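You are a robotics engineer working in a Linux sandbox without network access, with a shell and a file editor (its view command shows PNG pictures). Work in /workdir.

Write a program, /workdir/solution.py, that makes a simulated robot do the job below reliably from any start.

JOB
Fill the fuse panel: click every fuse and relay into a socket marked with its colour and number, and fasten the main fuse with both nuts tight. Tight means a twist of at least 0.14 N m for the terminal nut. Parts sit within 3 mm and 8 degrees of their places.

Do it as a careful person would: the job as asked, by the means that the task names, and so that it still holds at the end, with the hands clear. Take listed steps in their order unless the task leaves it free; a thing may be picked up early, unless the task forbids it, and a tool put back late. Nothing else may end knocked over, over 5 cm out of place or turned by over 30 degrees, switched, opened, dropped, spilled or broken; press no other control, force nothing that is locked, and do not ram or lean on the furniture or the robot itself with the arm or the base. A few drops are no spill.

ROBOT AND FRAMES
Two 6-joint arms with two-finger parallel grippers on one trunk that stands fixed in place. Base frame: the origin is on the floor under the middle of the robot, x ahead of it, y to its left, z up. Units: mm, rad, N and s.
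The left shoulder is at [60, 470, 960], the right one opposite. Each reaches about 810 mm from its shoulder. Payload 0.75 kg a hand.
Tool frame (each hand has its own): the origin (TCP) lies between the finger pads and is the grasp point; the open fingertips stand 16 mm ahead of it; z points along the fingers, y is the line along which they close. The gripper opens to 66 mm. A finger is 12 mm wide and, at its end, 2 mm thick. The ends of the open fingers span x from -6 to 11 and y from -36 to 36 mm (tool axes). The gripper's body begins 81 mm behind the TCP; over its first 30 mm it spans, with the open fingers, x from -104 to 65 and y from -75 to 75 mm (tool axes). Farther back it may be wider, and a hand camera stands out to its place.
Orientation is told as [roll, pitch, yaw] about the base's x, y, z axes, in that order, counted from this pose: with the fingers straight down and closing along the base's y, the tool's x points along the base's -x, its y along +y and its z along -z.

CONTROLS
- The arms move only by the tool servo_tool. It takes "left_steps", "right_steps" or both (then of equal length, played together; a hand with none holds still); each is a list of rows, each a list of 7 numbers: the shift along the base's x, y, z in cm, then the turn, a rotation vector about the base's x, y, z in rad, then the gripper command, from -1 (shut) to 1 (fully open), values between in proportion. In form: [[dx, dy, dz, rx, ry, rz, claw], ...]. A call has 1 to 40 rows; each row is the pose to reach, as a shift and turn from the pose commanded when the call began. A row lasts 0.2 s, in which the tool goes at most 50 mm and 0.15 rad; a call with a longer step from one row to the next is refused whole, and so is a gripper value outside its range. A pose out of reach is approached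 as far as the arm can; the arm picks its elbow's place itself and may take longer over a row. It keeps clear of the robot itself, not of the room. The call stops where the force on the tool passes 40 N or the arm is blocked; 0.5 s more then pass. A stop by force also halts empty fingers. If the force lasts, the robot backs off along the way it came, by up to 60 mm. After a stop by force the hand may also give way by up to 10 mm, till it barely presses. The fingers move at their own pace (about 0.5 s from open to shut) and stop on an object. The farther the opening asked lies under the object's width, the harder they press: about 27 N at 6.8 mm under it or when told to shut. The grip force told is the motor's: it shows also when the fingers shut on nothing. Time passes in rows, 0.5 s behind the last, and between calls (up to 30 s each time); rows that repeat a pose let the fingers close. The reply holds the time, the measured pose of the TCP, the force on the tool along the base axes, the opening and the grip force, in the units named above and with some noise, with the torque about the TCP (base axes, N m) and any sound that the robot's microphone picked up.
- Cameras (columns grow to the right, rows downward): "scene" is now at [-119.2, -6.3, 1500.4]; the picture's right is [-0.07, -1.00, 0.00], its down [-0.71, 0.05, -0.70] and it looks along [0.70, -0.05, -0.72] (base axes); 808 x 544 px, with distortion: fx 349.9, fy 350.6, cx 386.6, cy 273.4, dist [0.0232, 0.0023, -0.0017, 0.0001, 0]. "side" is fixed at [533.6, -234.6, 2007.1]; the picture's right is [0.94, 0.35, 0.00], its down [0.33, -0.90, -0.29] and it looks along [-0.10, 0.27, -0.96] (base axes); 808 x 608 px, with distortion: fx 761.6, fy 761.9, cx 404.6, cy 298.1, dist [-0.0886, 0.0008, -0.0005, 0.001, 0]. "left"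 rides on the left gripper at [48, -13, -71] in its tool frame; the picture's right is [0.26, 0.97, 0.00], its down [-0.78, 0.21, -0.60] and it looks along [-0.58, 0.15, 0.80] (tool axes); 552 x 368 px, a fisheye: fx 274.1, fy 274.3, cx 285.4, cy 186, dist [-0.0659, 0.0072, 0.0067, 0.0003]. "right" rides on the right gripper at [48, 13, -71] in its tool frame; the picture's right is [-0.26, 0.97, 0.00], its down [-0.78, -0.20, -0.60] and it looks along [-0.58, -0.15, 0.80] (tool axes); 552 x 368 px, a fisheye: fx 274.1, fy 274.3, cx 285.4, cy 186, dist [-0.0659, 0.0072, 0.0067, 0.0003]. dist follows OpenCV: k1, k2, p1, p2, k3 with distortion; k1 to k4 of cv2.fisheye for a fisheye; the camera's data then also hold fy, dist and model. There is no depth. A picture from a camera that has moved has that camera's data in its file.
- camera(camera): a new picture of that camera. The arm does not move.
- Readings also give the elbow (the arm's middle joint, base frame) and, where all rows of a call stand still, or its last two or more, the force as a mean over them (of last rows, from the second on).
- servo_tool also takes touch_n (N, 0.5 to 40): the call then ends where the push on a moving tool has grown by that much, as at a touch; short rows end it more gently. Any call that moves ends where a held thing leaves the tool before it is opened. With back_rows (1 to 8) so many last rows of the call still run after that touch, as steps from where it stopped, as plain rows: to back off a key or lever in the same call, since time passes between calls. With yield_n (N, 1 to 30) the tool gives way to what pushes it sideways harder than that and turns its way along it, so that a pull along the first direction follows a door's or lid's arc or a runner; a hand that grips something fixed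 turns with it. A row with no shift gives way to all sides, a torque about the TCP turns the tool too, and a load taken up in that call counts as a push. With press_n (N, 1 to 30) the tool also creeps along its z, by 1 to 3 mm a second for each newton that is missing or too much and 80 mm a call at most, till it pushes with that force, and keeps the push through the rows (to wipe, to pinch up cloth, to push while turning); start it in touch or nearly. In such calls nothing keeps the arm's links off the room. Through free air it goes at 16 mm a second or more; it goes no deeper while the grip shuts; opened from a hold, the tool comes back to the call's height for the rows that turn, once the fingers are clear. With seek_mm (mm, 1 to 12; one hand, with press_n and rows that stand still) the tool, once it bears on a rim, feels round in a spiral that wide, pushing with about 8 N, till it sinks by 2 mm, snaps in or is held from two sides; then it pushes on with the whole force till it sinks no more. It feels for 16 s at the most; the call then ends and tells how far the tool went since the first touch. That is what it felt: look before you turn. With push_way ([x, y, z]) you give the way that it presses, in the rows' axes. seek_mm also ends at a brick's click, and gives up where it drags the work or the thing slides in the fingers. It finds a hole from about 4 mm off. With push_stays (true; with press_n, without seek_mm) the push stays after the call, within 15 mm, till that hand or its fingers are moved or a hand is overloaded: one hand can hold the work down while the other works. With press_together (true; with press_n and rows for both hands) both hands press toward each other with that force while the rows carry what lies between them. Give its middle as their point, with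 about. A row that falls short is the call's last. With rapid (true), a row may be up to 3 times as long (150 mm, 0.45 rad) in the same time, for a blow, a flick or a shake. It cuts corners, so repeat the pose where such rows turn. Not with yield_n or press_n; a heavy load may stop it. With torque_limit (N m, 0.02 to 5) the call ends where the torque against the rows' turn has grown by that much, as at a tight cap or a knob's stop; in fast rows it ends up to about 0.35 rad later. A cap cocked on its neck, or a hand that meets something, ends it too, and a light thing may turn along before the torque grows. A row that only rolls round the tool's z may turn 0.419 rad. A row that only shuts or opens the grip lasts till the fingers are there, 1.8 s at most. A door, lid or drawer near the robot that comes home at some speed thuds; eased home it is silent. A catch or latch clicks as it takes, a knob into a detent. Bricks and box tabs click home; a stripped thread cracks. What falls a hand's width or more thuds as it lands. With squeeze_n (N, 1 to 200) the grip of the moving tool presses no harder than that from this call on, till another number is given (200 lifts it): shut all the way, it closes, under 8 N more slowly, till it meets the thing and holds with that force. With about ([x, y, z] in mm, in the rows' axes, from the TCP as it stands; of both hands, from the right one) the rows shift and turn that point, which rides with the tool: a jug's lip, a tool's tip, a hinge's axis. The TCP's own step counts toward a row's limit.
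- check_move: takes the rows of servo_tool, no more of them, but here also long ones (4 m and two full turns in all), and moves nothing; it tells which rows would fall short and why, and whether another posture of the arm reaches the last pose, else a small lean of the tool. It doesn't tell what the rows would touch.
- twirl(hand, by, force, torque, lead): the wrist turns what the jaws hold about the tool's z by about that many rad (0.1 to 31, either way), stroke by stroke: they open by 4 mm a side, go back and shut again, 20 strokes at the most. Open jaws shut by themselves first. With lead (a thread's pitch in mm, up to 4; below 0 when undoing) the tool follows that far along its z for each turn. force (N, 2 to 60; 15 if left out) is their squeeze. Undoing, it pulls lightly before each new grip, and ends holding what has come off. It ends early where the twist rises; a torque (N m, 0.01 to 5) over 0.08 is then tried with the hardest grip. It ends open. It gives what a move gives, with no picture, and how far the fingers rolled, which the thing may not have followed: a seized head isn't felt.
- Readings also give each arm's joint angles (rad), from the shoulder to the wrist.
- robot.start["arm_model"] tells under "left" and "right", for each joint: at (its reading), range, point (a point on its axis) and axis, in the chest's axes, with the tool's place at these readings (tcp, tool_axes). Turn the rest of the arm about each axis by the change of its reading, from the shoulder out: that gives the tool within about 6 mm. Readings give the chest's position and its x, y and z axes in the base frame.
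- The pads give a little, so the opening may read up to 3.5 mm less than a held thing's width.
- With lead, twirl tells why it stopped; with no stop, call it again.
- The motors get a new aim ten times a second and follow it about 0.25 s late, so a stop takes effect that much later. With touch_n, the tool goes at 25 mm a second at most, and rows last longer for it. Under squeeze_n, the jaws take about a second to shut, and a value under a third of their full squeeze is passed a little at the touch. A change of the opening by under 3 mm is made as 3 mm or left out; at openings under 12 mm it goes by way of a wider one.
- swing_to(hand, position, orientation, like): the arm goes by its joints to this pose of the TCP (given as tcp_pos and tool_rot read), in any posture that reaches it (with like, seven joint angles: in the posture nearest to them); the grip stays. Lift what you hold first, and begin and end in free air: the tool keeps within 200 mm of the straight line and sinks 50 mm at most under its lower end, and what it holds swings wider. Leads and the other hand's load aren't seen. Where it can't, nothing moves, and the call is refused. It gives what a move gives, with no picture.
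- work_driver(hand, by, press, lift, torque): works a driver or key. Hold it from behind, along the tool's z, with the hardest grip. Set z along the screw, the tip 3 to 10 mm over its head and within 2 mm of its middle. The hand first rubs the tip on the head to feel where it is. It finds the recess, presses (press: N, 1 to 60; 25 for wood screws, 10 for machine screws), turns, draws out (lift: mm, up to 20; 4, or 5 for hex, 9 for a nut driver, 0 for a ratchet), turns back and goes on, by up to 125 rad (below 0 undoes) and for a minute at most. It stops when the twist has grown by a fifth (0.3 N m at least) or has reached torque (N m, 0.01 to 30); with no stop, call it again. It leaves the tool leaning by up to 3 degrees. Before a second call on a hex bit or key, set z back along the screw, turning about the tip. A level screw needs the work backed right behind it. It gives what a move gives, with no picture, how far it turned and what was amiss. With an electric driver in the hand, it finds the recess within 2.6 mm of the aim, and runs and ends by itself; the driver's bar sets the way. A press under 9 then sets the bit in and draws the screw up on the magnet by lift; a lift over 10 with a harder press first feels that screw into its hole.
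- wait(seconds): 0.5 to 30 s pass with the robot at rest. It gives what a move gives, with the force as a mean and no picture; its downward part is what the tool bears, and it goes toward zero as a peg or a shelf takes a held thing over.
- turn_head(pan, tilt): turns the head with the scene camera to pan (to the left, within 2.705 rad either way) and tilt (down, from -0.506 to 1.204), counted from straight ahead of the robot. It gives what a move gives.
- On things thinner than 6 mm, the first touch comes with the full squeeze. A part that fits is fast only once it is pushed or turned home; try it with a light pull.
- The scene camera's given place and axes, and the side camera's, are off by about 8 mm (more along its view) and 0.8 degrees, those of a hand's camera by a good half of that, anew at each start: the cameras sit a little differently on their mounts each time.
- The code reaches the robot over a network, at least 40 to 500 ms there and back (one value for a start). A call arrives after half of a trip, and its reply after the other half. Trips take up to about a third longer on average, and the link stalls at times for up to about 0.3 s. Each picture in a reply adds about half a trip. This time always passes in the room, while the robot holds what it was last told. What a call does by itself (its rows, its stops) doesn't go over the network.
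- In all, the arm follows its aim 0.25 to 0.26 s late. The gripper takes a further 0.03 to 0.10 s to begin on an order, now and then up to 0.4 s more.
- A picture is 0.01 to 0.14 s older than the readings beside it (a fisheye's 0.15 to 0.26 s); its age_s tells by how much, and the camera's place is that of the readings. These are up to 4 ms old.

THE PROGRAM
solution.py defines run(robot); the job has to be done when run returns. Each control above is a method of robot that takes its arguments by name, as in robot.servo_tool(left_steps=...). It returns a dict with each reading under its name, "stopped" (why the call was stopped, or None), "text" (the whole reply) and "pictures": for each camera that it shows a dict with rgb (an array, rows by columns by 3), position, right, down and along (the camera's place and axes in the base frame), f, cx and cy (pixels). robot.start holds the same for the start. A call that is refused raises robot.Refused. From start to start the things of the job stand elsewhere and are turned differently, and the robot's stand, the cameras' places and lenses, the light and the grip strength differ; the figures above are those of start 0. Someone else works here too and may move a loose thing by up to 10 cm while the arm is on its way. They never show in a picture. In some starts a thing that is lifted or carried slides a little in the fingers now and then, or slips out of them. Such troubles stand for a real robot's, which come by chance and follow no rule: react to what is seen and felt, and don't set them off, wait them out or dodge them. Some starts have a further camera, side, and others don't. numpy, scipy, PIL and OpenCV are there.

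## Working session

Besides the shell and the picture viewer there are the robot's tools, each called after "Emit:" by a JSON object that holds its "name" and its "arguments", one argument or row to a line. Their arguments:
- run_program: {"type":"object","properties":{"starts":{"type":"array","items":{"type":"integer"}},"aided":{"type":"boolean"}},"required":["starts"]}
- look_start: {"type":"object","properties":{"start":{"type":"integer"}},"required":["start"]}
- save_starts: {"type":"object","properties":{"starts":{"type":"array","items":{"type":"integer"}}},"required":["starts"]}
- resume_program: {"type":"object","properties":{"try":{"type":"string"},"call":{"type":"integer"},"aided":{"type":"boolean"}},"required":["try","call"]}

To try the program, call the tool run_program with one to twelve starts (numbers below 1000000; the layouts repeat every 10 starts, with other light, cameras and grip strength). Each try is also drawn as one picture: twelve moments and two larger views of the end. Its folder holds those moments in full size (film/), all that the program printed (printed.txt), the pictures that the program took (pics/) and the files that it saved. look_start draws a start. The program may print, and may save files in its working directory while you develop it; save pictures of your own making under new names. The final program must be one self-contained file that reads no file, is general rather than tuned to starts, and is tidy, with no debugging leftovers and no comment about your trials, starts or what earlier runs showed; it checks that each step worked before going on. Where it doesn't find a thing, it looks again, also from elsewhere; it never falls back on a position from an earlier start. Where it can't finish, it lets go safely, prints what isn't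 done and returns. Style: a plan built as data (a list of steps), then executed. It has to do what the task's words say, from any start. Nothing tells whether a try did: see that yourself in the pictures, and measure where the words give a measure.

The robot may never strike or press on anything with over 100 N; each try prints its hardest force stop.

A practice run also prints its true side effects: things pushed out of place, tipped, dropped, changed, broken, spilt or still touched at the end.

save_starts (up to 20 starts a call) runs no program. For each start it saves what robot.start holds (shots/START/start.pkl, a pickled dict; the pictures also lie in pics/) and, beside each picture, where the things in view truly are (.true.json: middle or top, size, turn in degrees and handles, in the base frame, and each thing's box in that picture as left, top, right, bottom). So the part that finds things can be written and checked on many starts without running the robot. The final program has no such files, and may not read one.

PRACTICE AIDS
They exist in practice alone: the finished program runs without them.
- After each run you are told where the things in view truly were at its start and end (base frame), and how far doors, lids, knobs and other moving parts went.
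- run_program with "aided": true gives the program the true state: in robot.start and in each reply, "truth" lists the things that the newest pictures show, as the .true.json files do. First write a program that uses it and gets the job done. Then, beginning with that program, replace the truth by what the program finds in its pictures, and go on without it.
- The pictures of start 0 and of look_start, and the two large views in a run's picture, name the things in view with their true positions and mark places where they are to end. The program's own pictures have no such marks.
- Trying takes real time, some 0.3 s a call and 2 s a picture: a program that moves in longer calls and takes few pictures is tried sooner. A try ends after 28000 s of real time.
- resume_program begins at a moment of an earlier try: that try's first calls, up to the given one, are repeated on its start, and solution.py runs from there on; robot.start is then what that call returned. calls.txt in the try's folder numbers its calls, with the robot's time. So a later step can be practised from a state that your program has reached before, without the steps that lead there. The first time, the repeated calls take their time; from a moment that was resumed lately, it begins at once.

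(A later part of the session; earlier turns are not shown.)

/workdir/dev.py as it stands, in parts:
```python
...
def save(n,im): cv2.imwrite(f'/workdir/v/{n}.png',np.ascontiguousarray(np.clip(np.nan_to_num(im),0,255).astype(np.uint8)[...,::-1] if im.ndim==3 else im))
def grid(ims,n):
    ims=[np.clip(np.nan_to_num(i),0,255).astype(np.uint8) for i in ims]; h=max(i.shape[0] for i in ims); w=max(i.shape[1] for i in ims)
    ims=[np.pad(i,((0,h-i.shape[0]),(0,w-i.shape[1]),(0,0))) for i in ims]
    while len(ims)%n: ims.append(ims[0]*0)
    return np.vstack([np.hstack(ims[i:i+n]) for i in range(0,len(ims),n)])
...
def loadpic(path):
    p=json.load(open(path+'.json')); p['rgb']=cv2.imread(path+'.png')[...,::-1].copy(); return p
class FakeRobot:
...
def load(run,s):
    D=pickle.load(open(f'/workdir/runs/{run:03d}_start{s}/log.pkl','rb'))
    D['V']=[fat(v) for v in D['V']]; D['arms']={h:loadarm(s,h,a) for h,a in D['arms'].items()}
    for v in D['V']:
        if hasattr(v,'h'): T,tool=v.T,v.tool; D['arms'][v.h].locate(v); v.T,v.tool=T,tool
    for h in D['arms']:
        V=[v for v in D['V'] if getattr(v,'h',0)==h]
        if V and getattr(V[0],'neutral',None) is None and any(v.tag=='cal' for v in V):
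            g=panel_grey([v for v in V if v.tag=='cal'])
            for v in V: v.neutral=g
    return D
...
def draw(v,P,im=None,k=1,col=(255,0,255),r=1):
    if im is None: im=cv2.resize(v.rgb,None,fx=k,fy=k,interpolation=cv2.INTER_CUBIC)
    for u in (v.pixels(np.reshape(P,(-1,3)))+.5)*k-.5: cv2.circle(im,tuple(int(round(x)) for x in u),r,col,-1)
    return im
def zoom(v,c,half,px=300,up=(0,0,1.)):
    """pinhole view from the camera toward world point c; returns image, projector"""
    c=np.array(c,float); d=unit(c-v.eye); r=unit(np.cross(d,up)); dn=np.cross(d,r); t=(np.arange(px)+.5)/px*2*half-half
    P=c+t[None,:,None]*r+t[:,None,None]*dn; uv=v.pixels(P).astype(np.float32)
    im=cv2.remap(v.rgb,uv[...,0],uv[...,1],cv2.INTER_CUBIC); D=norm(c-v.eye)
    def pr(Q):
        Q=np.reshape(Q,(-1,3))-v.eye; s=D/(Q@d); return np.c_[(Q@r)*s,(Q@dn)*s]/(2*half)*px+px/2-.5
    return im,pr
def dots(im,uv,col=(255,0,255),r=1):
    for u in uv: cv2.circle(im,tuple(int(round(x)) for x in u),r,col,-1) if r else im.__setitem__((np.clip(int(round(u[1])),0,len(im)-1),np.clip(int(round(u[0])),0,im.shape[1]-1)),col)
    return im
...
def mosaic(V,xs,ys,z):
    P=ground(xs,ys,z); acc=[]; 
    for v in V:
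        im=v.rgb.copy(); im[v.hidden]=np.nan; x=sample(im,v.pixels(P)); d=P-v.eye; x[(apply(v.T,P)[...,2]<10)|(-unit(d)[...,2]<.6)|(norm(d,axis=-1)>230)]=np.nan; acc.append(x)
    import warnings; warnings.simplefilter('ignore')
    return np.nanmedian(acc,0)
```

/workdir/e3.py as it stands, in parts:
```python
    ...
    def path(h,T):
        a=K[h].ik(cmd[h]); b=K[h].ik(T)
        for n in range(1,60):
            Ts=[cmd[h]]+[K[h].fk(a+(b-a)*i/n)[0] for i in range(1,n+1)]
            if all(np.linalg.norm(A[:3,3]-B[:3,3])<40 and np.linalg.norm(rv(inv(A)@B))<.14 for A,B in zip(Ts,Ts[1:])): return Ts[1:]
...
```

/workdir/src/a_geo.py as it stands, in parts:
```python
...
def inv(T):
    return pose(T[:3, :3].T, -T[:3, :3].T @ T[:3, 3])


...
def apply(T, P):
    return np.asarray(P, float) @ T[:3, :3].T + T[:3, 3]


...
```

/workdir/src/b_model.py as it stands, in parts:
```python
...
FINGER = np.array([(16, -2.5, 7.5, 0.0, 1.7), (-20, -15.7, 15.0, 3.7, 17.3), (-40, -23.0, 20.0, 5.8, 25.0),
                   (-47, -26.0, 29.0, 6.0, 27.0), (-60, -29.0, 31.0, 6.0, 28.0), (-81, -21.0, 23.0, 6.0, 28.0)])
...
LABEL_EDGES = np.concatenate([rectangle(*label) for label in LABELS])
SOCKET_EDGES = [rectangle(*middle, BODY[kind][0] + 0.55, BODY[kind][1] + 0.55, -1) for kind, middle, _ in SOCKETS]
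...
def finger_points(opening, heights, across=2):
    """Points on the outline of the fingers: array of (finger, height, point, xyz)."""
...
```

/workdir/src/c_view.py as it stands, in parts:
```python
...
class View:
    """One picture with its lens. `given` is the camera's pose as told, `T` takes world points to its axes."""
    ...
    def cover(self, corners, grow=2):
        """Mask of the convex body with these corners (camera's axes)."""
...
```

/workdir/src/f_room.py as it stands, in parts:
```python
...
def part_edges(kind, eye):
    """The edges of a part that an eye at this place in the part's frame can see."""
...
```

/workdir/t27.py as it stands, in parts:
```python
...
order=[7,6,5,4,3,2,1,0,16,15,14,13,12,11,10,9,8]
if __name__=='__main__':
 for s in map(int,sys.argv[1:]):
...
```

```bash
cd /workdir && tail -n +27 runs/013_start2/ev.txt | sed 's/stopped in row 3 (left hand)//; s/it sank and bears again.*/sank/' | cut -c1-200 | grep -v ' track '
```

```text
112 242 STEP click a blade into socket 8
112 242 pick orange blade left 29 -25,315,-25 lean3h az33 sl90 -> -36,248,-6 lean3h az45 
118 278 grip op 27.9 F 30.1 -27.6,313.9,-26.8
120 280 gauge orange blade 66/77 n1 -1.1,0.1,1.1 0.1,-2.7,-1.1 op 27.9 
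120 280 put orange blade -36,248,-6 lean6h az44
123 284 gauge orange blade 60/76 n1 -0.1,0.2,0.1 -0.0,1.0,-0.2 op 27.9 
124 285 release orange blade -36.6,249.4,-6.8 85.0,-35.2,-35.2 F -0.2,-0.1,4.7
126 288 pick orange blade left 29 -44,242,-6 lean48h az-135 sl94 -> -48,-98,-7 lean42l az90 last
132 299 grip op 27.9 F 30.2 -43.1,236.7,-5.3
134 300 gauge orange blade 63/88 n1 -0.6,-0.4,-0.0 0.5,2.0,0.4 op 27.9 
137 306 gauge orange blade 64/87 n1 0.5,0.4,-0.4 -0.5,-3.3,0.1 op 27.9 panel 133/144 -1.0,-0.0,-0.3
139 323 HEARD snap
140 324 press orange blade lean41l az91 -0.8,0.5,13.8 -0.1,0.1,0.0 => 1.3,-2.6,0.0 -0.5,-0.6,0.2 CLICK F -1,3,2 : sank
140 324 release orange blade -46.3,-100.3,-7.0 -0.5,-0.6,0.2 F -3.8,2.0,-1.4
142 326 STEP click a blade into socket 7
142 326 pick green blade left 34 59,299,-25 lean3h az104 sl62 -> -36,248,-6 lean3h az-45 
148 341 grip op 32.6 F 29.8 51.9,304.5,-26.3
150 343 gauge green blade 74/96 n1 1.0,-0.2,-0.2 0.5,4.7,-1.1 op 32.6 
150 343 put green blade -36,248,-6 lean2l az155
153 350 gauge green blade 65/96 n1 -0.2,0.3,0.3 -0.3,-1.9,-0.3 op 32.6 
154 352 release green blade -34.4,248.2,-5.0 85.2,-35.0,-34.9 F -9.0,4.4,2.9
156 355 pick green blade left 29 -42,240,-6 lean45h az-135 sl96 -> -48,-69,-7 lean45l az90 last
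163 364 grip op 27.9 F 29.9 -43.2,239.8,-5.9
165 366 gauge green blade 61/85 n1 -1.6,-0.2,-0.4 0.2,1.0,-0.2 op 27.9 
168 372 gauge green blade 59/85 n1 0.5,-0.2,-0.6 -0.2,-4.5,0.4 op 27.9 panel 209/244 -1.0,0.0,-0.3
170 390 HEARD snap
171 391 press green blade lean43l az89 1.2,-0.3,14.1 -0.0,-0.3,0.1 => 0.2,-1.7,0.9 -2.3,-0.2,-1.1 CLICK F 3,-1,3 : sank
171 391 release green blade -47.4,-70.4,-6.1 -2.3,-0.2,-1.1 F -1.3,0.7,-0.4
173 394 STEP click a blade into socket 6
173 394 pick red blade left 34 -73,293,-25 lean3h az-77 sl86 -> -43,229,-6 lean3h az-0 
179 404 grip op 33.0 F 30.5 -82.8,298.4,-27.2
181 406 gauge red blade 58/96 n1 -2.4,-0.0,-0.1 -0.8,-0.3,-2.5 op 33.0 panel 49/130 0.1,0.5,-0.8
181 406 put red blade -43,229,-6 lean3h az14
184 412 gauge red blade 64/103 n1 -0.2,-0.0,0.1 -0.9,3.6,-1.2 op 33.0 panel 54/62 -0.5,0.5,0.6
185 414 release red blade -40.9,230.4,-5.2 -0.5,127.3,127.2 F 9.2,-1.6,-2.6
187 416 pick red blade left 29 -41,241,-6 lean45h az90 sl87 -> -48,-40,-7 lean45l az90 last
193 425 grip op 27.9 F 29.6 -40.8,242.5,-5.8
195 427 gauge red blade 64/90 n1 1.0,-0.4,-0.4 0.2,-2.0,-0.2 op 27.9 
198 434 gauge red blade 56/90 n1 -0.4,0.1,0.3 -0.0,0.0,-0.1 op 27.9 panel 244/282 -1.0,0.0,-0.1
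201 448 press red blade lean47l az90 1.9,-2.5,15.2 -0.4,-0.5,-0.1 => 0.8,-3.8,6.0 -4.0,-0.9,-0.8  F -2,2,2 : sank
202 456 HEARD snap
203 457 press red blade lean50l az92 0.8,-3.8,6.0 -4.0,-0.9,-0.8 => 0.4,-3.5,0.8 -7.1,-2.1,-0.5 CLICK F -4,2,0 : sank
203 457 release red blade -47.2,-43.3,-6.2 -7.1,-2.1,-0.5 F -3.0,1.8,-0.7
205 460 STEP click a blade into socket 5
205 460 pick yellow blade left 29 115,127,-25 lean39l az96 sl11 -> -48,-11,-7 lean51h az90 last
211 468 grip op 27.9 F 30.2 115.1,128.3,-24.6
213 470 gauge yellow blade 31/50 n1 -0.9,0.1,-0.7 -0.0,0.1,-0.3 op 27.9 panel 194/276 -0.3,-0.0,0.0
216 477 gauge yellow blade 42/50 n1 0.7,-0.1,-0.5 0.0,-0.0,-0.0 op 27.9 panel 238/273 -0.3,0.0,0.6
218 497 HEARD snap
219 498 press yellow blade lean52h az91 -1.6,0.1,11.9 0.0,0.1,-0.0 => -0.8,-2.0,0.7 -1.6,-0.6,-0.1 CLICK F 0,0,1 : sank
219 498 release yellow blade -48.4,-12.7,-6.3 -0.9,2.5,179.9 F 1.6,-0.8,-1.0
221 500 STEP click a blade into socket 4
221 500 pick orange blade left 34 134,66,-26 lean27l az140 sl1 -> -16,34,4 lean27l az180 
227 511 grip op 33.0 F 29.8 132.7,56.9,-25.7
229 513 gauge orange blade 84/106 n1 -2.1,1.2,3.0 1.5,-3.1,0.8 op 33.0 panel 80/81 0.2,-0.6,-0.2
229 513 put orange blade -16,64,4 lean24l az-177
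232 517 gauge orange blade 75/105 n1 0.5,0.0,-0.1 -0.1,0.4,-0.8 op 33.0 panel 241/283 -0.5,0.4,0.1
233 519 release orange blade -16.6,62.8,4.1 -0.1,127.6,126.8 F 0.7,-1.0,2.6
235 522 pick orange blade left 29 -17,74,5 lean45l az90 sl74 -> -48,18,-7 lean45h az90 last
241 530 grip op 32.3 F 29.7 -16.5,75.8,3.3
242 531 TROUBLE the fingers closed to 32 mm on the orange blade
242 531 BACKOFF orange blade op 47.3
244 534 pick orange blade left 29 -19,73,5 lean45l az96 sl76 -> -48,18,-7 lean45h az90 last
246 535 pick orange blade left 29 -13,70,6 lean45h az102 sl61 -> -48,18,-7 lean45l az90 last
252 545 grip op 27.9 F 30.2 -15.0,72.7,4.9
254 547 gauge orange blade 63/89 n1 -0.2,-0.7,1.5 -0.7,-0.7,-0.2 op 27.9 panel 315/336 0.6,-0.2,-0.6
257 554 gauge orange blade 64/89 n1 -0.2,-0.3,-0.0 -0.4,-1.8,0.1 op 27.9 panel 292/364 -0.7,-0.5,-0.4
259 569 HEARD snap
260 569 press orange blade lean44l az89 1.4,-0.4,13.8 -0.4,-0.0,0.3 => -0.4,0.1,0.4 -1.6,-0.4,-0.1 CLICK F -4,2,1 : sank
260 569 release orange blade -48.0,18.4,-6.6 -1.6,-0.4,-0.1 F -1.8,0.1,-0.1
262 572 STEP click a blade into socket 3
262 572 pick blue blade left 29 -41,373,-26 lean0h az33 sl90 -> -43,229,-6 lean0h az-90 
268 581 grip op 27.9 F 30.1 -45.3,374.8,-27.6
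270 583 gauge blue blade 63/74 n1 0.7,0.2,-0.1 -0.8,2.7,-0.8 op 27.9 
270 583 put blue blade -43,229,-6 lean2l az74
273 588 gauge blue blade 41/74 n1 -0.5,-0.1,0.4 0.0,-2.3,0.1 op 27.9 panel 168/365 1.4,-1.8,-0.9
273 588 RECHECK
275 593 HOVERFAIL blue blade sl99
275 593 put blue blade -43,229,-6 lean1l az5
278 598 gauge blue blade 44/74 n1 -0.2,0.1,0.3 -0.0,-0.5,0.1 op 27.9 panel 136/288 0.6,-1.1,0.3
278 598 RECHECK
280 602 HOVERFAIL blue blade sl98
280 602 put blue blade -43,229,-6 lean1h az-33
283 607 gauge blue blade 52/74 n1 -0.0,-0.2,-0.1 -0.0,0.0,0.0 op 27.9 panel 131/282 0.8,-0.9,-0.0
283 607 RECHECK
285 612 HOVERFAIL blue blade sl98
285 612 put blue blade -43,229,-6 lean1h az-32
288 617 gauge blue blade 45/74 n1 -0.3,-0.0,0.3 -0.1,-0.2,-0.1 op 27.9 panel 139/287 0.9,-1.1,0.1
288 617 RECHECK
290 622 HOVERFAIL blue blade sl98
290 622 put blue blade -43,229,-6 lean1h az-39
293 627 gauge blue blade 45/74 n1 -0.3,0.1,0.1 -0.1,0.1,-0.0 op 27.9 panel 140/290 1.0,-2.0,0.6
293 627 RECHECK
295 631 HOVERFAIL blue blade sl98
295 631 put blue blade -43,229,-6 lean1h az-33
298 636 gauge blue blade 44/74 n1 -0.0,-0.1,0.1 -0.1,-0.3,-0.1 op 27.9 panel 135/287 0.9,-0.9,0.2
298 636 RECHECK
300 640 HOVERFAIL blue blade sl98
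300 640 put blue blade -43,229,-6 lean1h az-42
303 645 gauge blue blade 57/74 n1 -0.1,-0.1,-0.1 -0.1,0.2,0.3 op 27.9 panel 132/279 1.2,-1.3,0.2
303 645 RECHECK
305 649 HOVERFAIL blue blade sl98
305 649 put blue blade -43,229,-6 lean1h az-29
308 654 gauge blue blade 48/74 n1 0.0,-0.2,-0.1 0.1,-0.2,-0.3 op 27.9 panel 129/287 0.6,-1.1,0.0
308 654 RECHECK
310 659 HOVERFAIL blue blade sl98
310 659 put blue blade -43,229,-6 lean1h az-38
313 664 gauge blue blade 51/74 n1 -0.1,0.0,-0.2 -0.2,0.6,-0.2 op 27.9 panel 138/287 0.7,-1.5,0.2
313 664 RECHECK
315 668 HOVERFAIL blue blade sl98
315 668 put blue blade -36,223,-6 lean1h az128
318 677 gauge blue blade 48/74 n1 0.4,-0.0,-0.6 0.1,4.9,-0.3 op 27.9 
319 679 release blue blade -35.1,223.4,-5.3 85.2,-35.4,-35.3 F 8.1,-2.2,-0.6
321 682 pick blue blade left 29 -43,216,-6 lean39h az-135 sl95 -> -48,47,-7 lean51l az90 last
327 692 grip op 28.2 F 30.1 -44.7,213.4,-6.4
329 694 gauge blue blade 68/93 n1 2.2,0.1,1.7 -0.9,1.7,3.2 op 28.2 
332 700 gauge blue blade 59/94 n1 -0.0,0.1,0.1 0.6,-5.9,0.4 op 28.2 panel 337/480 -0.7,-0.9,-0.4
335 713 press blue blade lean49l az89 -0.1,-1.3,12.4 -0.6,0.3,0.3 => 3.2,-7.6,6.4 -2.6,-0.9,-1.3  F -2,1,1 : sank
337 732 press blue blade lean51l az89 3.2,-7.6,6.4 -2.6,-0.9,-1.3 => 2.9,-5.8,5.3 -4.4,-1.6,-1.6  F -6,2,12 
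339 750 press blue blade lean53l az85 2.9,-5.8,5.3 -4.4,-1.6,-1.6 => 2.5,-5.3,4.9 -6.8,-1.6,-5.5  F -5,-0,13 
343 754 gauge blue blade 72/92 n1 -1.1,0.1,0.2 0.4,10.9,-3.5 op 27.9 panel 331/420 -0.7,-0.7,-0.3
346 776 press blue blade lean60l az89 0.4,-0.6,12.3 -0.1,-0.1,0.0 => 0.5,-2.7,5.4 -2.5,-0.5,-1.2  F 6,-7,10 
347 787 HEARD snap
348 788 press blue blade lean63l az90 0.5,-2.7,5.4 -2.5,-0.5,-1.2 => 0.8,-4.2,0.6 -5.2,-2.0,-1.6 CLICK F 0,1,1 : sank
348 788 release blue blade -46.8,43.1,-6.4 -5.2,-2.0,-1.6 F 2.3,0.6,-0.5
350 790 STEP click a blade into socket 2
350 790 pick yellow blade left 29 113,353,-26 lean9h az139 sl36 -> -43,229,-6 lean9h az-90 
356 803 grip op 27.9 F 30.1 115.1,352.1,-27.9
358 805 gauge yellow blade 78/86 n1 1.4,-0.2,-0.6 -1.1,3.5,-1.2 op 27.9 
358 805 put yellow blade -43,229,-6 lean5h az-78
361 814 gauge yellow blade 66/85 n1 -0.0,-0.3,-0.3 0.1,-4.3,0.6 op 27.9 panel 88/169 0.3,-1.0,-0.3
361 814 RECHECK
363 817 HOVERFAIL yellow blade sl91
363 817 put yellow blade -7,110,4 lean10h az36
366 825 gauge yellow blade 68/83 n1 0.2,-0.2,-0.1 -0.1,0.1,-0.3 op 27.9 panel 231/250 0.5,1.0,-0.0
367 827 release yellow blade -6.3,110.6,5.1 81.1,-46.8,-46.6 F 5.8,-2.1,7.2
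369 830 pick yellow blade left 29 -16,105,5 lean39h az-150 sl75 -> -48,76,-7 lean51l az90 last
375 840 grip op 27.9 F 30.1 -17.8,103.3,5.0
377 842 gauge yellow blade 67/92 n1 -0.2,-0.2,0.2 -0.2,0.8,-0.1 op 27.9 panel 171/199 0.8,0.4,-0.7
380 849 gauge yellow blade 73/90 n1 0.3,-0.2,-0.3 -0.1,-4.6,0.2 op 27.9 panel 289/427 -0.7,-0.6,-0.4
383 869 press yellow blade lean47l az89 -0.2,-0.1,13.2 -0.2,0.4,-0.1 => 1.3,-1.9,6.1 -0.4,0.3,-0.6  F -4,5,13 
384 877 HEARD snap
385 878 press yellow blade lean50l az90 1.3,-1.9,6.1 -0.4,0.3,-0.6 => 0.6,-1.7,0.2 -3.2,-1.1,-0.4 CLICK F -0,1,2 : sank
385 878 release yellow blade -47.0,74.6,-6.8 -3.2,-1.1,-0.4 F -0.9,-0.9,-1.0
```

```bash
cd /workdir && tail -n +27 runs/013_start4/ev.txt | sed 's/stopped in row 3 (left hand)//; s/it sank and bears again.*/sank/' | cut -c1-200 | grep -v ' track '
```

```text
111 259 undetected white relay 0.51,0.47,0.46
111 259 stock 30 [(637, 846), (206, 717)] ['-2,210'] ['white relay']
111 259 STEP click a blade into socket 8
111 259 pick orange blade left 29 -120,275,-26 lean42h az83 sl103 -> -48,-98,-7 lean48l az90 last
117 300 grip op 27.7 F 32.5 -117.3,279.5,-25.1
119 302 gauge orange blade 73/79 n1 0.1,-0.2,-2.1 -0.5,-2.7,0.6 op 27.7 
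122 311 gauge orange blade 66/79 n1 -0.1,-0.1,-0.3 -0.2,1.0,0.2 op 27.7 panel 111/134 -0.8,0.1,-0.5
125 325 press orange blade lean48l az89 -1.2,-0.8,12.7 -0.1,0.2,0.2 => -0.1,-1.0,6.4 -2.0,-0.3,-0.1  F -3,2,1 : sank
126 338 HEARD snap
127 339 press orange blade lean51l az89 -0.1,-1.0,6.4 -2.0,-0.3,-0.1 => -0.2,1.0,-0.5 -5.1,-1.6,-1.0 CLICK F 1,-0,0 : sank
127 339 release orange blade -47.8,-96.8,-7.5 -5.1,-1.6,-1.0 F -1.2,1.0,-0.3
129 342 STEP click a blade into socket 7
129 342 pick green blade left 29 -118,115,-25 lean18h az93 sl55 -> -16,94,4 lean18h az90 
135 360 grip op 27.7 F 32.7 -119.4,119.0,-26.4
137 362 gauge green blade 78/92 n1 0.0,-0.1,-2.0 0.5,-0.9,0.4 op 27.7 panel 87/95 0.4,0.3,-0.3
137 362 put green blade -6,105,4 lean19h az178
141 375 gauge green blade 74/98 n1 0.1,0.1,-0.1 0.3,-0.3,-0.8 op 27.7 panel 303/377 0.2,0.1,-0.1
142 377 release green blade -4.9,105.4,5.9 69.6,-69.3,-69.2 F -0.5,-0.5,7.6
144 381 pick green blade left 29 -16,105,5 lean45h az180 sl36 -> -48,-69,-7 lean45l az90 last
151 389 grip op 27.7 F 33.2 -18.7,100.2,4.6
153 391 gauge green blade 72/78 n1 0.9,0.5,-0.1 0.1,0.9,-0.1 op 27.7 panel 279/359 -0.3,0.1,-0.0
156 399 gauge green blade 73/78 n1 0.3,-0.3,-0.2 0.3,-2.0,0.3 op 27.7 panel 162/205 -0.4,0.0,-0.1
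158 414 HEARD snap
159 415 press green blade lean45l az92 -1.6,1.6,11.1 -0.0,0.4,0.1 => 0.7,0.5,-0.3 -1.8,-0.3,1.1 CLICK F -0,1,2 : sank
159 415 release green blade -46.9,-68.3,-7.3 -1.8,-0.3,1.1 F 3.2,-0.4,0.6
161 418 STEP click a blade into socket 6
161 418 pick red blade left 29 -53,369,-25 lean42h az103 sl97 -> -48,-40,-7 lean48l az90 last
166 429 TROUBLE the fingers do not get down to the red blade
166 429 BACKOFF red blade op 46.9
168 432 pick red blade left 29 -53,369,-25 lean42h az103 sl97 -> -48,-40,-7 lean48l az90 last
174 439 grip op 27.7 F 32.9 -53.5,372.4,-25.0
176 441 gauge red blade 73/78 n1 -1.1,-0.2,-0.2 1.3,8.6,-0.1 op 27.7 
176 441 put red blade -51,222,-6 lean34h az88
179 447 gauge red blade 66/78 n1 -0.2,0.1,0.3 -0.3,0.7,0.2 op 27.7 
180 449 release red blade -50.7,222.4,-5.5 -0.0,127.8,126.7 F -0.7,1.3,7.5
182 453 pick red blade left 29 -51,233,-6 lean45h az90 sl103 -> -48,-40,-7 lean45l az90 last
188 460 grip op 27.7 F 33.0 -51.7,235.5,-5.8
190 462 gauge red blade 67/78 n1 -1.1,-0.2,0.5 -1.4,-3.3,-0.4 op 27.7 
193 470 gauge red blade 64/78 n1 0.2,0.2,-0.5 0.2,1.6,0.1 op 27.7 panel 209/255 0.1,0.2,-0.1
195 483 HEARD snap
196 484 press red blade lean46l az88 0.2,-0.2,12.8 -0.1,-0.2,-0.0 => -0.0,-0.1,-0.1 -3.6,-0.8,-0.4 CLICK F 1,1,1 : sank
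196 484 release red blade -47.6,-39.8,-7.1 -1.2,5.6,179.5 F -0.5,0.7,-0.6
198 487 STEP click a blade into socket 5
198 487 pick yellow blade left 29 134,35,-25 lean24h az-171 sl21 -> -51,222,-6 lean24h az-90 
204 501 grip op 27.7 F 32.9 137.3,38.1,-25.6
206 503 gauge yellow blade 59/60 n1 0.6,-0.1,1.8 -0.2,-5.5,-0.1 op 27.7 panel 54/60 0.4,0.6,-0.4
206 503 put yellow blade -51,222,-6 lean29h az-89
209 509 gauge yellow blade 63/71 n1 -1.0,0.2,1.4 0.1,-1.2,-0.1 op 27.7 
210 511 release yellow blade -52.0,223.1,-8.1 -0.4,-127.3,-127.1 F -1.1,0.5,4.1
212 514 pick yellow blade left 29 -52,234,-6 lean42l az90 sl96 -> -48,-11,-7 lean48h az90 last
214 519 TRACKFAIL yellow blade 39/89 0.5,-1.5,0.5 0.0,0.1,-0.7 panel 200/579 -0.2,-1.7,0.9
214 519 undetected yellow blade 
214 519 FIND yellow blade -52,234,-6
218 528 detect yellow blade 1.14 -52,232,-7 0.00,1.00,0.00
218 528 detect white relay 0.86,0.48,0.47 -49,1,24 -0.00,0.00,1.00
218 528 stock 2 [(637, 846), (206, 717), (218, 250)] ['-2,209'] []
218 528 found -52,232,-7 0.00,1.00,0.00 True
218 528 pick yellow blade left 29 -52,232,-7 lean42l az89 sl96 -> -48,-11,-7 lean48h az90 last
222 544 TRACKFAIL yellow blade 39/84 0.2,0.4,0.2 -0.1,0.0,-0.5 panel 121/517 0.3,-1.1,0.7
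222 544 undetected yellow blade 
222 544 FIND yellow blade -52,233,-6
226 553 detect yellow blade 1.11 -53,233,-5 0.00,1.00,0.00
226 553 stock 2 [(206, 717), (218, 250), (153, 252)] ['-2,210'] []
226 553 found -53,233,-5 0.00,1.00,0.00 True
226 553 pick yellow blade left 29 -53,233,-5 lean45l az89 sl90 -> -48,-11,-7 lean45h az90 last
228 564 TRACKFAIL yellow blade 37/85 1.7,-0.1,-1.7 -0.0,-0.0,0.3 panel 141/551 -0.1,-0.9,0.9
228 564 undetected yellow blade 
228 564 FIND yellow blade -53,233,-5
232 573 detect yellow blade 1.20 -52,232,-5 0.00,1.00,0.00
232 573 stock 2 [(218, 250), (153, 252), (190, 252)] ['-2,210'] []
232 573 found -52,232,-5 0.00,1.00,0.00 True
232 573 pick yellow blade left 29 -52,232,-5 lean45h az89 sl104 -> -48,-11,-7 lean45l az90 last
238 592 grip op 27.7 F 32.9 -50.0,236.4,-5.7
240 594 gauge yellow blade 69/78 n1 0.3,-0.1,-0.9 0.5,-1.5,0.4 op 27.7 
243 603 gauge yellow blade 21/26 n1 -0.3,0.0,-0.2 -0.0,-0.7,0.1 op 27.7 panel 212/280 0.3,0.1,0.2
246 611 press yellow blade lean44l az90 0.8,0.6,12.6 -0.2,0.0,0.2 => 0.7,-0.3,7.1 -1.7,-0.0,-0.5  F -2,1,1 : sank
247 625 HEARD snap
248 626 press yellow blade lean47l az89 0.7,-0.3,7.1 -1.7,-0.0,-0.5 => 0.1,1.8,0.3 -4.1,-0.7,-2.1 CLICK F 0,1,2 : sank
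248 626 release yellow blade -47.5,-8.9,-6.7 -1.1,6.4,177.8 F -3.4,2.8,-0.2
250 629 STEP click a blade into socket 4
250 629 pick orange blade left 29 114,328,-26 lean42l az-89 sl22 -> -48,18,-7 lean48h az90 last
256 643 grip op 27.7 F 33.4 116.4,325.3,-23.8
258 645 gauge orange blade 38/48 n1 0.0,-0.3,0.7 -0.2,-0.4,-0.9 op 27.7 
261 652 gauge orange blade 46/48 n1 -0.1,0.0,-0.0 -0.0,0.2,0.1 op 27.7 panel 291/322 0.0,0.1,0.0
263 668 HEARD snap
264 669 press orange blade lean51h az93 1.1,-0.7,14.3 -0.1,-0.1,0.1 => 2.7,-0.5,1.5 -2.8,-1.4,1.5 CLICK F 2,1,2 : sank
264 669 release orange blade -44.9,17.8,-5.5 -2.8,-1.4,1.5 F -1.0,1.5,-0.1
266 672 STEP click a blade into socket 3
266 672 pick blue blade left 29 3,323,-24 lean39h az50 sl45 -> -48,47,-7 lean51l az90 last
272 681 grip op 27.7 F 33.1 7.1,327.8,-25.3
274 683 gauge blue blade 75/80 n1 -0.9,0.4,0.9 0.4,2.3,-0.2 op 27.7 
277 691 gauge blue blade 66/80 n1 -0.5,-0.3,0.8 0.2,4.1,-0.3 op 27.7 panel 297/444 -0.1,0.7,-0.2
280 712 press blue blade lean60l az92 -0.6,-0.9,12.9 -0.1,0.0,0.0 => -1.6,-0.8,11.2 -1.9,-0.3,2.0  F 8,-3,8 
282 730 press blue blade lean61l az94 -1.6,-0.8,11.2 -1.9,-0.3,2.0 => 1.2,-2.4,10.7 -3.6,-0.8,3.0  F 7,-1,5 
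284 749 press blue blade lean63l az95 1.2,-2.4,10.7 -3.6,-0.8,3.0 => 2.6,-3.4,10.9 -5.2,-1.4,4.2  F 3,4,8 
285 751 TROUBLE no way was found for the blue blade
286 756 release blue blade -110.5,47.0,-5.4 0.3,0.3,180.0 F 0.6,1.2,3.4
287 757 HEARD thud
288 759 FAILED click a blade into socket 3 no way was found for the blue blade
288 759 STEP click a blade into socket 2
288 759 pick yellow blade left 29 142,235,-25 lean24l az180 sl54 -> -54,222,-6 lean24l az75 
294 771 grip op 27.7 F 33.2 143.0,237.6,-27.1
296 773 gauge yellow blade 50/61 n1 0.1,0.2,-2.0 -0.3,2.2,-0.2 op 27.7 
296 773 put yellow blade -44,217,-6 lean26l az-121
299 779 gauge yellow blade 47/60 n1 0.7,-0.2,-0.6 0.1,1.0,-0.2 op 27.7 
300 782 release yellow blade -44.4,216.9,-5.9 87.7,-23.5,-23.6 F 0.5,0.5,6.2
302 785 pick yellow blade left 29 -50,207,-6 lean39h az-120 sl102 -> -48,76,-7 lean51l az90 last
308 797 grip op 27.7 F 33.0 -50.5,205.9,-6.2
310 799 gauge yellow blade 62/79 n1 1.9,0.2,0.3 -0.3,-3.3,-0.6 op 27.7 
313 806 gauge yellow blade 61/79 n1 -0.1,-0.2,0.0 0.1,0.4,0.4 op 27.7 panel 269/394 0.1,0.6,-0.0
316 824 press yellow blade lean50l az91 -0.4,-0.7,12.6 -0.1,0.2,-0.1 => 0.6,-0.0,5.0 -2.1,-0.5,1.2  F -1,1,1 : sank
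317 833 HEARD snap
318 834 press yellow blade lean53l az92 0.6,-0.0,5.0 -2.1,-0.5,1.2 => 0.2,0.3,-0.1 -5.4,-1.9,1.2 CLICK F 1,1,2 : sank
318 834 release yellow blade -47.4,76.5,-7.1 -5.4,-1.9,1.2 F -1.7,0.4,-0.3
```

```bash
cd /workdir && ls runs/013_start4 | head -30; ls runs/013_start4/pics | head; cat > ov.py <<'E'
from dev import *
def getlog(run,s): return pickle.load(open(f'/workdir/runs/{run:03d}_start{s}/log.pkl','rb'))
def getview(run,s,m):
    d=f'/workdir/runs/{run:03d}_start{s}/pics/'
    v=View(loadpic(d+f"{m['n']:03d}_{m['h']}")); v.bare=v.hidden.copy(); v.q,v.opening,v.neutral,v.T,v.tool,v.h,v.n=m['q'],m['opening'],m['neutral'],m['T'],m['tool'],m['h'],m['n']; v.mount=m['mount']; v.meta=m
    for finger in apply(inv(v.mount), finger_points(v.opening, FINGER[:, 0])[:, :, :4]):
        for a, b in zip(finger, finger[1:]): v.hidden |= v.cover(np.r_[a, b])
    return v
def views(run,s,ns):
    L=getlog(run,s); M={m['n']:m for m in L['V']}; return [getview(run,s,M[n]) for n in ns]
def overlay(v,k=2,panel=True):
    im=cv2.resize(v.rgb,None,fx=k,fy=k,interpolation=cv2.INTER_CUBIC)
    if panel:
        P=np.concatenate([LABEL_EDGES]+SOCKET_EDGES)[:,0]; P=P[apply(v.T,P)[:,2]>5]; draw(v,P,im,k,(0,255,255),1)
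    for kind,T,g,n in v.meta['fits'][-1:]:
        e=part_edges(kind,apply(inv(T),v.eye)); draw(v,apply(T,e[:,0]),im,k,(255,0,255),1)
    cv2.putText(im,str(v.n),(5,20),0,.7,(255,255,255),2)
    return im
def crop(v,half=26,px=420,fit=-1,T=None,kind=None):
    if T is None: kind,T,g,n=v.meta['fits'][fit]
    c=apply(T,(0,0,5)); im,pr=zoom(v,c,half,px,up=-v.T[1,:3]); e=part_edges(kind,apply(inv(T),v.eye))
    dots(im,pr(apply(T,e[:,0])),r=1); cv2.putText(im,str(v.n),(5,20),0,.7,(255,255,255),2); return im
if __name__=='__main__':
    run,s=int(sys.argv[2]),int(sys.argv[3]); V=views(run,s,[int(x) for x in sys.argv[4:]])
    if sys.argv[1]=='full': save('o',grid([overlay(v,1.5 if len(V)>1 else 2.5) for v in V],min(2,len(V))))
    else: save('o',grid([crop(v) for v in V],min(4,len(V))))
E
python ov.py crop 13 1 111 115 118 125 129 132 143 147
```

```text
c0.pkl
c111.pkl
c129.pkl
c161.pkl
c198.pkl
c250.pkl
c26.pkl
c266.pkl
c288.pkl
c49.pkl
c5.pkl
calls.txt
ev.txt
film
film.png
log.pkl
pics
printed.txt
solution.py
000_left.json
000_left.png
000_right.json
000_right.png
000_scene.json
000_scene.png
000_side.json
000_side.png
006_scene.json
006_scene.pngTraceback (most recent call last):
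  File "/workdir/ov.py", line 24, in <module>
    run,s=int(sys.argv[2]),int(sys.argv[3]); V=views(run,s,[int(x) for x in sys.argv[4:]])
                                               ~~~~~^^^^^^^^^^^^^^^^^^^^^^^^^^^^^^^^^^^^^^
  File "/workdir/ov.py", line 10, in views
    L=getlog(run,s); M={m['n']:m for m in L['V']}; return [getview(run,s,M[n]) for n in ns]
                                                           ~~~~~~~^^^^^^^^^^^^
  File "/workdir/ov.py", line 5, in getview
    v=View(loadpic(d+f"{m['n']:03d}_{m['h']}")); v.bare=v.hidden.copy(); v.q,v.opening,v.neutral,v.T,v.tool,v.h,v.n=m['q'],m['opening'],m['neutral'],m['T'],m['tool'],m['h'],m['n']; v.mount=m['mount']; v.meta=m
           ~~~~~~~^^^^^^^^^^^^^^^^^^^^^^^^^^^^
  File "/workdir/dev.py", line 12, in loadpic
    p=json.load(open(path+'.json')); p['rgb']=cv2.imread(path+'.png')[...,::-1].copy(); return p
                ~~~~^^^^^^^^^^^^^^
FileNotFoundError: [Errno 2] No such file or directory: '/workdir/runs/013_start1/pics/125_left.json'
```

View /workdir/v/o.png

```text
The path /workdir/v/o.png does not exist. Please provide a valid path.
```

```bash
cd /workdir && ls runs/013_start1/pics | grep png | tr '\n' ' '; echo; ls runs/013_start2/pics | grep -c png; du -sh runs/013_start1; df -h /workdir | tail -1; head -5 runs/013_start1/calls.txt | cut -c1-200
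```

```text
000_left.png 000_right.png 000_scene.png 000_side.png 006_scene.png 008_left.png 011_left.png 014_left.png 017_left.png 020_left.png 024_left.png 028_left.png 032_left.png 034_left.png 040_right.png 044_right.png 048_right.png 052_right.png 055_right.png 057_right.png 062_right.png 065_right.png 067_right.png 070_right.png 072_right.png 074_right.png 076_right.png 079_right.png 083_right.png 085_right.png 087_right.png 089_right.png 092_right.png 094_right.png 096_right.png 098_right.png 102_left.png 104_left.png 106_left.png 109_left.png 111_left.png 113_left.png 115_left.png 118_left.png 120_left.png 122_left.png 124_left.png 126_left.png 129_left.png 131_left.png 133_left.png 136_left.png 138_left.png 142_left.png 145_left.png 151_left.png 153_left.png 157_left.png 161_left.png 171_left.png 173_left.png 178_left.png 183_left.png 185_left.png 191_left.png 194_left.png 200_left.png 202_left.png 206_left.png 209_left.png 219_left.png 222_left.png 226_left.png 229_left.png 237_left.png 239_left.png 243_left.png 247_left.png 252_left.png 254_left.png 258_left.png 262_left.png 272_left.png 274_left.png 278_left.png 281_left.png 286_left.png 288_left.png 293_left.png 296_left.png 308_left.png 316_left.png 318_left.png 322_left.png 325_left.png 338_left.png 350_left.png 
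129
36M	runs/013_start1
/dev/vda        252G  2.8G   79G   4% /
1 1.0 s swing_to
2 3.8 s servo_tool
3 4.8 s swing_to
4 8.9 s servo_tool
5 9.2 s camera
```

```bash
cd /workdir && head -40 runs/013_start1/calls.txt | cut -c1-100 | paste - - ; wc -l runs/013_start1/calls.txt; python -c "
import pickle
L=pickle.load(open('runs/013_start1/log.pkl','rb'))['log']
print([(c['n'],c['name'][:5],round(c['r'].get('t',0),1)) for c in L[:40]])
"
```

```text
1 1.0 s swing_to	2 3.8 s servo_tool
3 4.8 s swing_to	4 8.9 s servo_tool
5 9.2 s camera	6 13.1 s servo_tool
7 13.4 s camera	8 22.0 s servo_tool
9 22.3 s camera	10 28.7 s servo_tool
11 29.0 s camera	12 34.4 s servo_tool
13 34.7 s camera	14 43.9 s servo_tool
15 44.2 s camera	16 53.4 s servo_tool
17 55.4 s servo_tool	18 55.6 s camera
19 65.1 s servo_tool	20 66.3 s servo_tool
21 66.6 s camera	22 76.0 s servo_tool
23 78.2 s servo_tool	24 78.5 s camera
25 80.8 s servo_tool	26 81.2 s camera
27 88.5 s servo_tool	28 95.4 s servo_tool
29 95.7 s camera	30 104.9 s servo_tool
31 107.1 s servo_tool	32 107.5 s camera
33 116.8 s servo_tool	34 119.0 s servo_tool
35 119.2 s camera	36 128.6 s servo_tool
37 130.8 s servo_tool	38 131.1 s camera
39 137.2 s servo_tool	40 137.5 s camera
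310 runs/013_start1/calls.txt
[(1, 'swing', 1.0), (2, 'servo', 3.8), (3, 'swing', 4.8), (4, 'servo', 8.9), (5, 'camer', 0), (6, 'servo', 13.1), (7, 'camer', 0), (8, 'servo', 22.0), (9, 'camer', 0), (10, 'servo', 28.7), (11, 'camer', 0), (12, 'servo', 34.4), (13, 'camer', 0), (14, 'servo', 43.9), (15, 'camer', 0), (16, 'servo', 53.4), (17, 'servo', 55.4), (18, 'camer', 0), (19, 'servo', 65.1), (20, 'servo', 66.3), (21, 'camer', 0), (22, 'servo', 76.0), (23, 'servo', 78.2), (24, 'camer', 0), (25, 'servo', 80.8), (26, 'camer', 0), (27, 'servo', 88.5), (28, 'servo', 95.4), (29, 'camer', 0), (30, 'servo', 104.9), (31, 'servo', 107.1), (32, 'camer', 0), (33, 'servo', 116.8), (34, 'servo', 119.0), (35, 'camer', 0), (36, 'servo', 128.6), (37, 'servo', 130.8), (38, 'camer', 0), (39, 'servo', 137.2), (40, 'camer', 0)]
```

```bash
cd /workdir && grep -c camera runs/013_start1/calls.txt; ls runs/013_start1/pics | grep png | grep -vc ^000; python - <<'E'
import re
s=open('/workdir/ov.py').read()
s=s.replace('''    v=View(loadpic(d+f"{m['n']:03d}_{m['h']}"));''','''    calls=[int(l.split()[0]) for l in open(d+'../calls.txt') if 'camera' in l]; pics=sorted((f[:-4] for f in glob.glob(d+'*.png') if not os.path.basename(f).startswith('000_') and re.match(r'\\d+_(left|right|scene|side)\\.png',os.path.basename(f))),key=lambda f:int(os.path.basename(f).split('_')[0]))
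    v=View(loadpic(pics[calls.index(m['n'])-len(calls)]));''').replace('from dev import *','from dev import *\nimport os,re')
open('/workdir/ov.py','w').write(s)
E
python ov.py crop 13 1 111 115 118 125 129 132 143 147
```

```text
93
93
```

View /workdir/v/o.png

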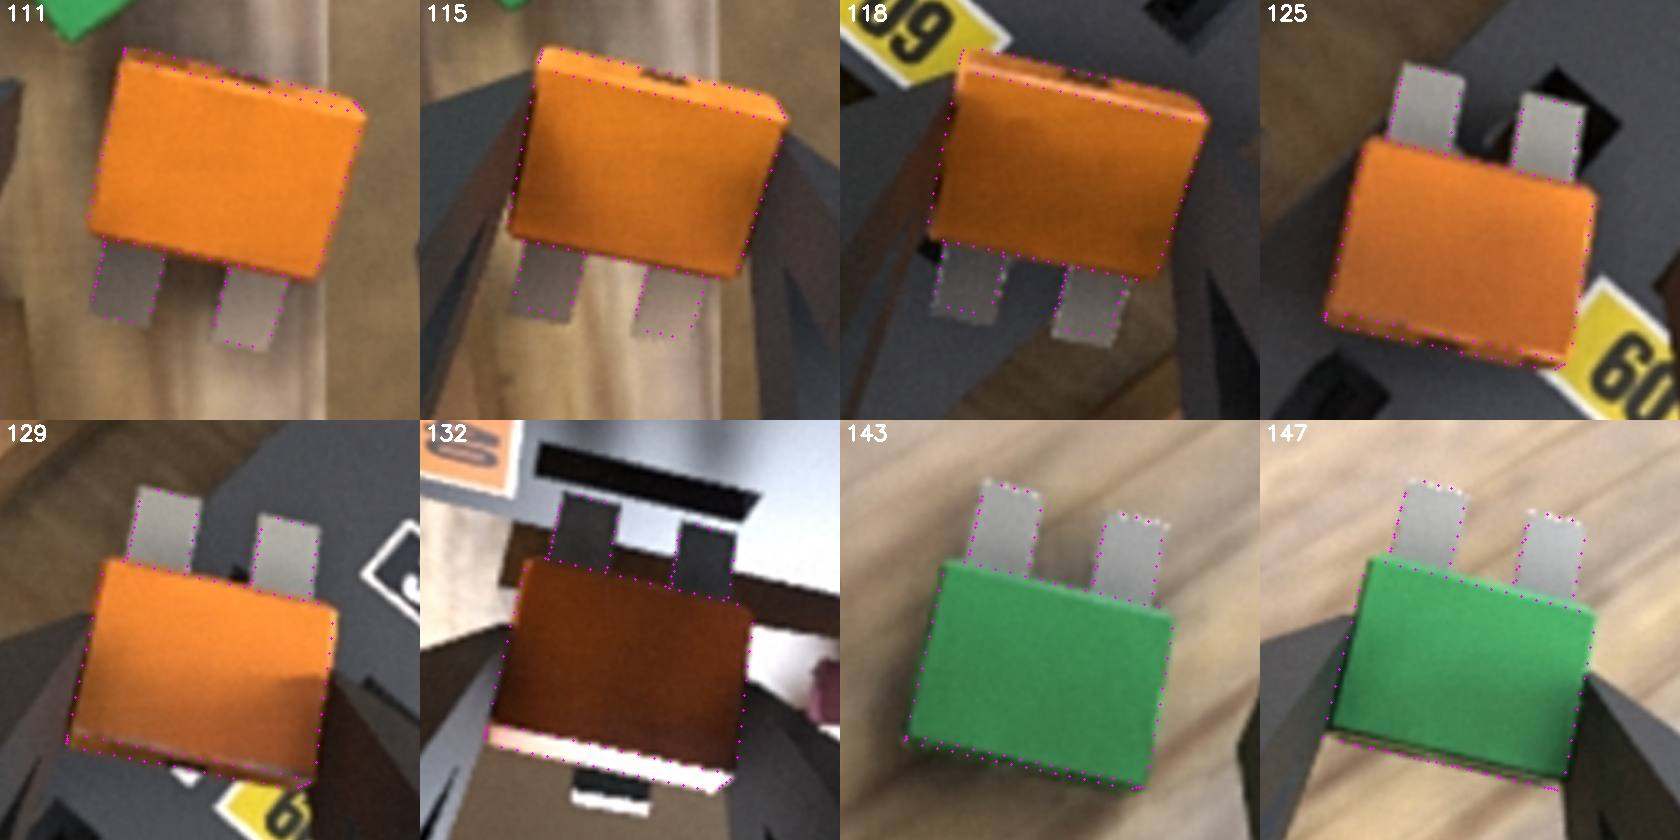

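```bash
cd /workdir && python - <<'E'
from ov import *
V=views(13,2,[273,361])+views(13,4,[214,243])
save('o',grid([overlay(v,1.5) for v in V],2))
E
```

```text
(no output)
```

View /workdir/v/o.png

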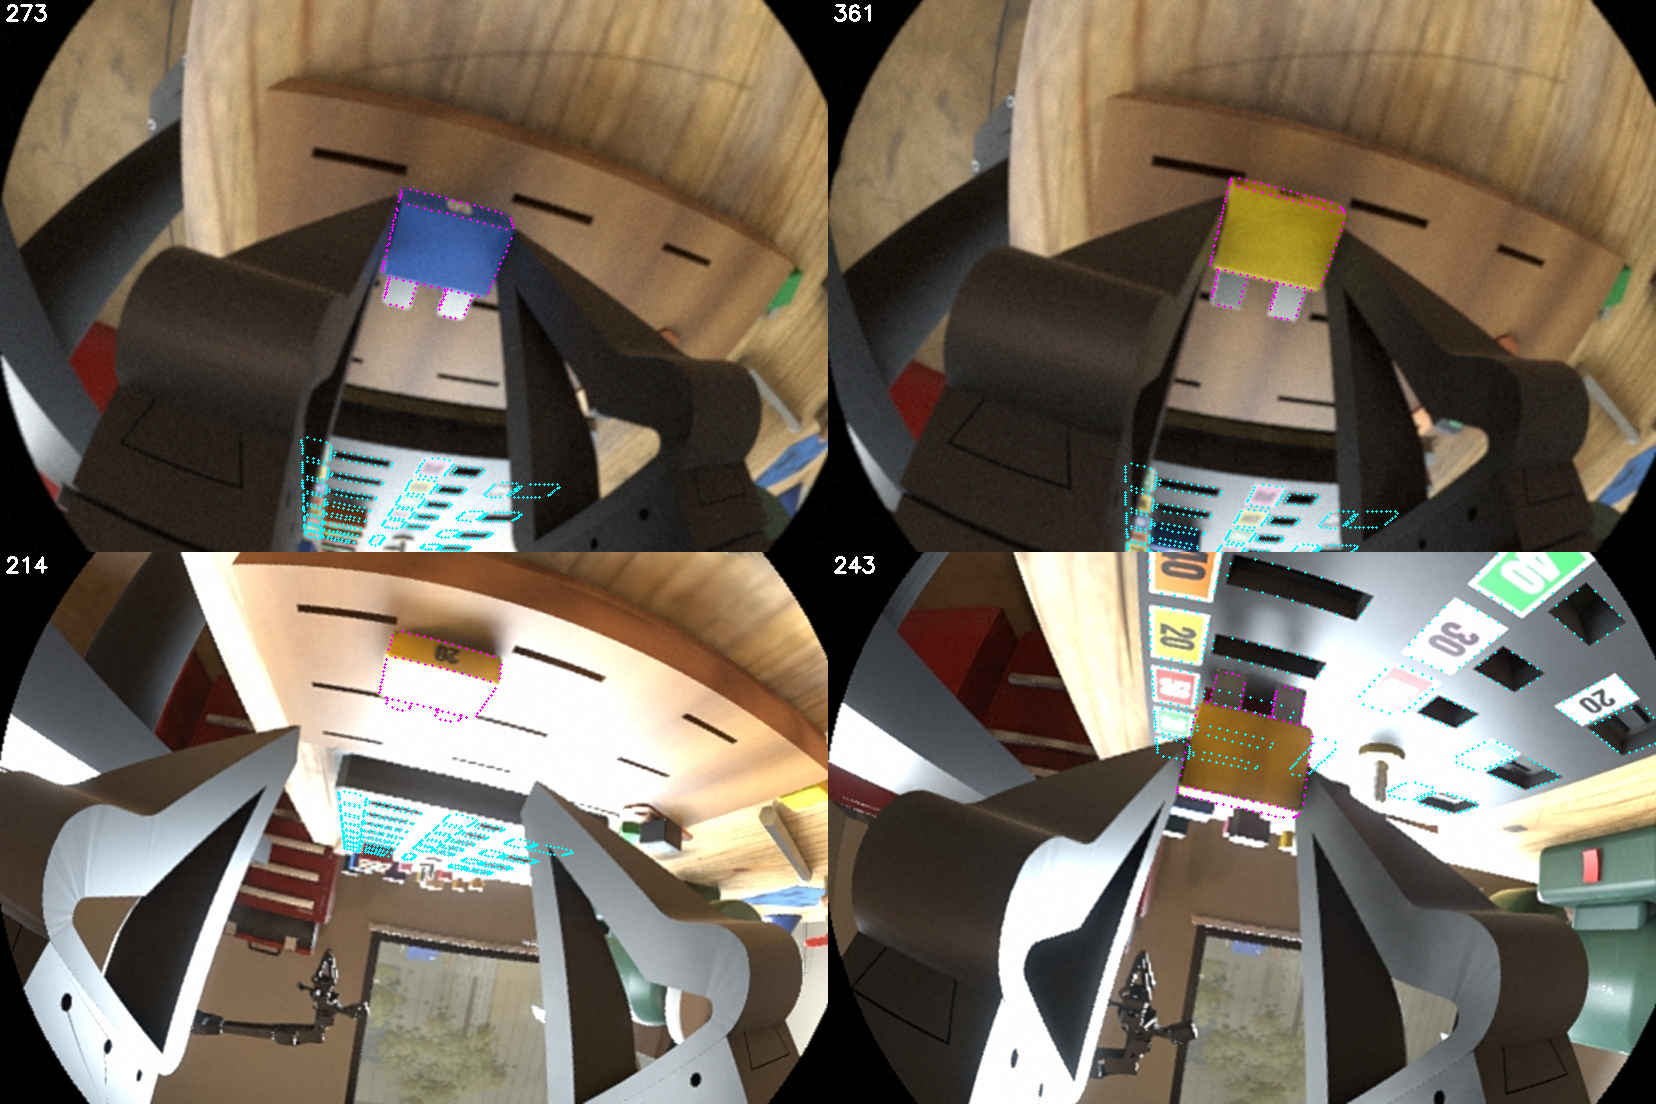

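```bash
cd /workdir && cat >> ov.py <<'E'
def survey_views(run,s):
    ev=[l.split() for l in open(f'/workdir/runs/{run:03d}_start{s}/ev.txt')]
    a=[int(e[0]) for e in ev if e[2:]==['STEP','find','the','parts']][0]; b=[int(e[0]) for e in ev if e[2]=='stock'][0]
    L=getlog(run,s); return [getview(run,s,m) for m in L['V'] if a<m['n']<=b]
E
python - <<'E'
from ov import *
head=open('runs/013_start4/ev.txt').read().split('\n')[5:26]; print('\n'.join(head))
V=survey_views(13,4)
im=mosaic(V,-np.arange(-230,180,.7),-np.arange(-460,460,.7),-11)
save('o',im)
E
```

```text
111 259 detect green blade 1.19 124,91,-24 -0.00,1.00,-0.00
111 259 detect yellow blade 1.16 134,35,-25 0.00,1.00,-0.00
111 259 detect blue blade 1.23 4,324,-24 0.00,1.00,0.01
111 259 detect orange blade 1.08 114,328,-26 0.00,1.00,-0.00
111 259 detect yellow blade 1.12 142,235,-25 -0.00,1.00,-0.00
111 259 detect red blade 1.13 -53,369,-25 -0.00,1.00,-0.00
111 259 detect green blade 1.26 -118,115,-25 -0.00,1.00,0.00
111 259 detect orange blade 0.97,0.44 -120,275,-26 -0.00,1.00,0.00
111 259 detect pink cartridge 0.83,0.78,0.75 -6,-174,-11 -0.00,-0.00,1.00
111 259 undetected yellow cartridge 0.71
111 259 detect green cartridge 0.88,0.86,0.82 -66,-213,-13 0.00,0.01,1.00
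111 259 detect pink cartridge 0.75,0.55 -18,-269,-12 0.00,-0.00,1.00
111 259 detect red cartridge 0.79,0.78 49,-181,-13 -0.00,0.00,1.00
111 259 detect black relay 0.95,0.92,0.92 -12,-221,-0 -0.00,0.01,1.00
111 259 undetected white relay 
111 259 detect blue relay 1.04,1.03,0.95 -59,-166,0 0.00,-0.01,1.00
111 259 detect black relay 0.92,0.92,0.88 -72,-262,-0 -0.00,0.01,1.00
111 259 detect black main 0.97 89,163,-4 0.01,0.00,1.00
111 259 detect brass nut 0.87,0.86,0.86 97,-206,-0 -0.04,0.02,1.00
111 259 detect brass nut 0.77 89,-265,-0 0.08,0.03,1.00
111 259 detect yellow cartridge 0.82,0.76,0.71 145,230,-25 -0.00,1.00,0.00
```

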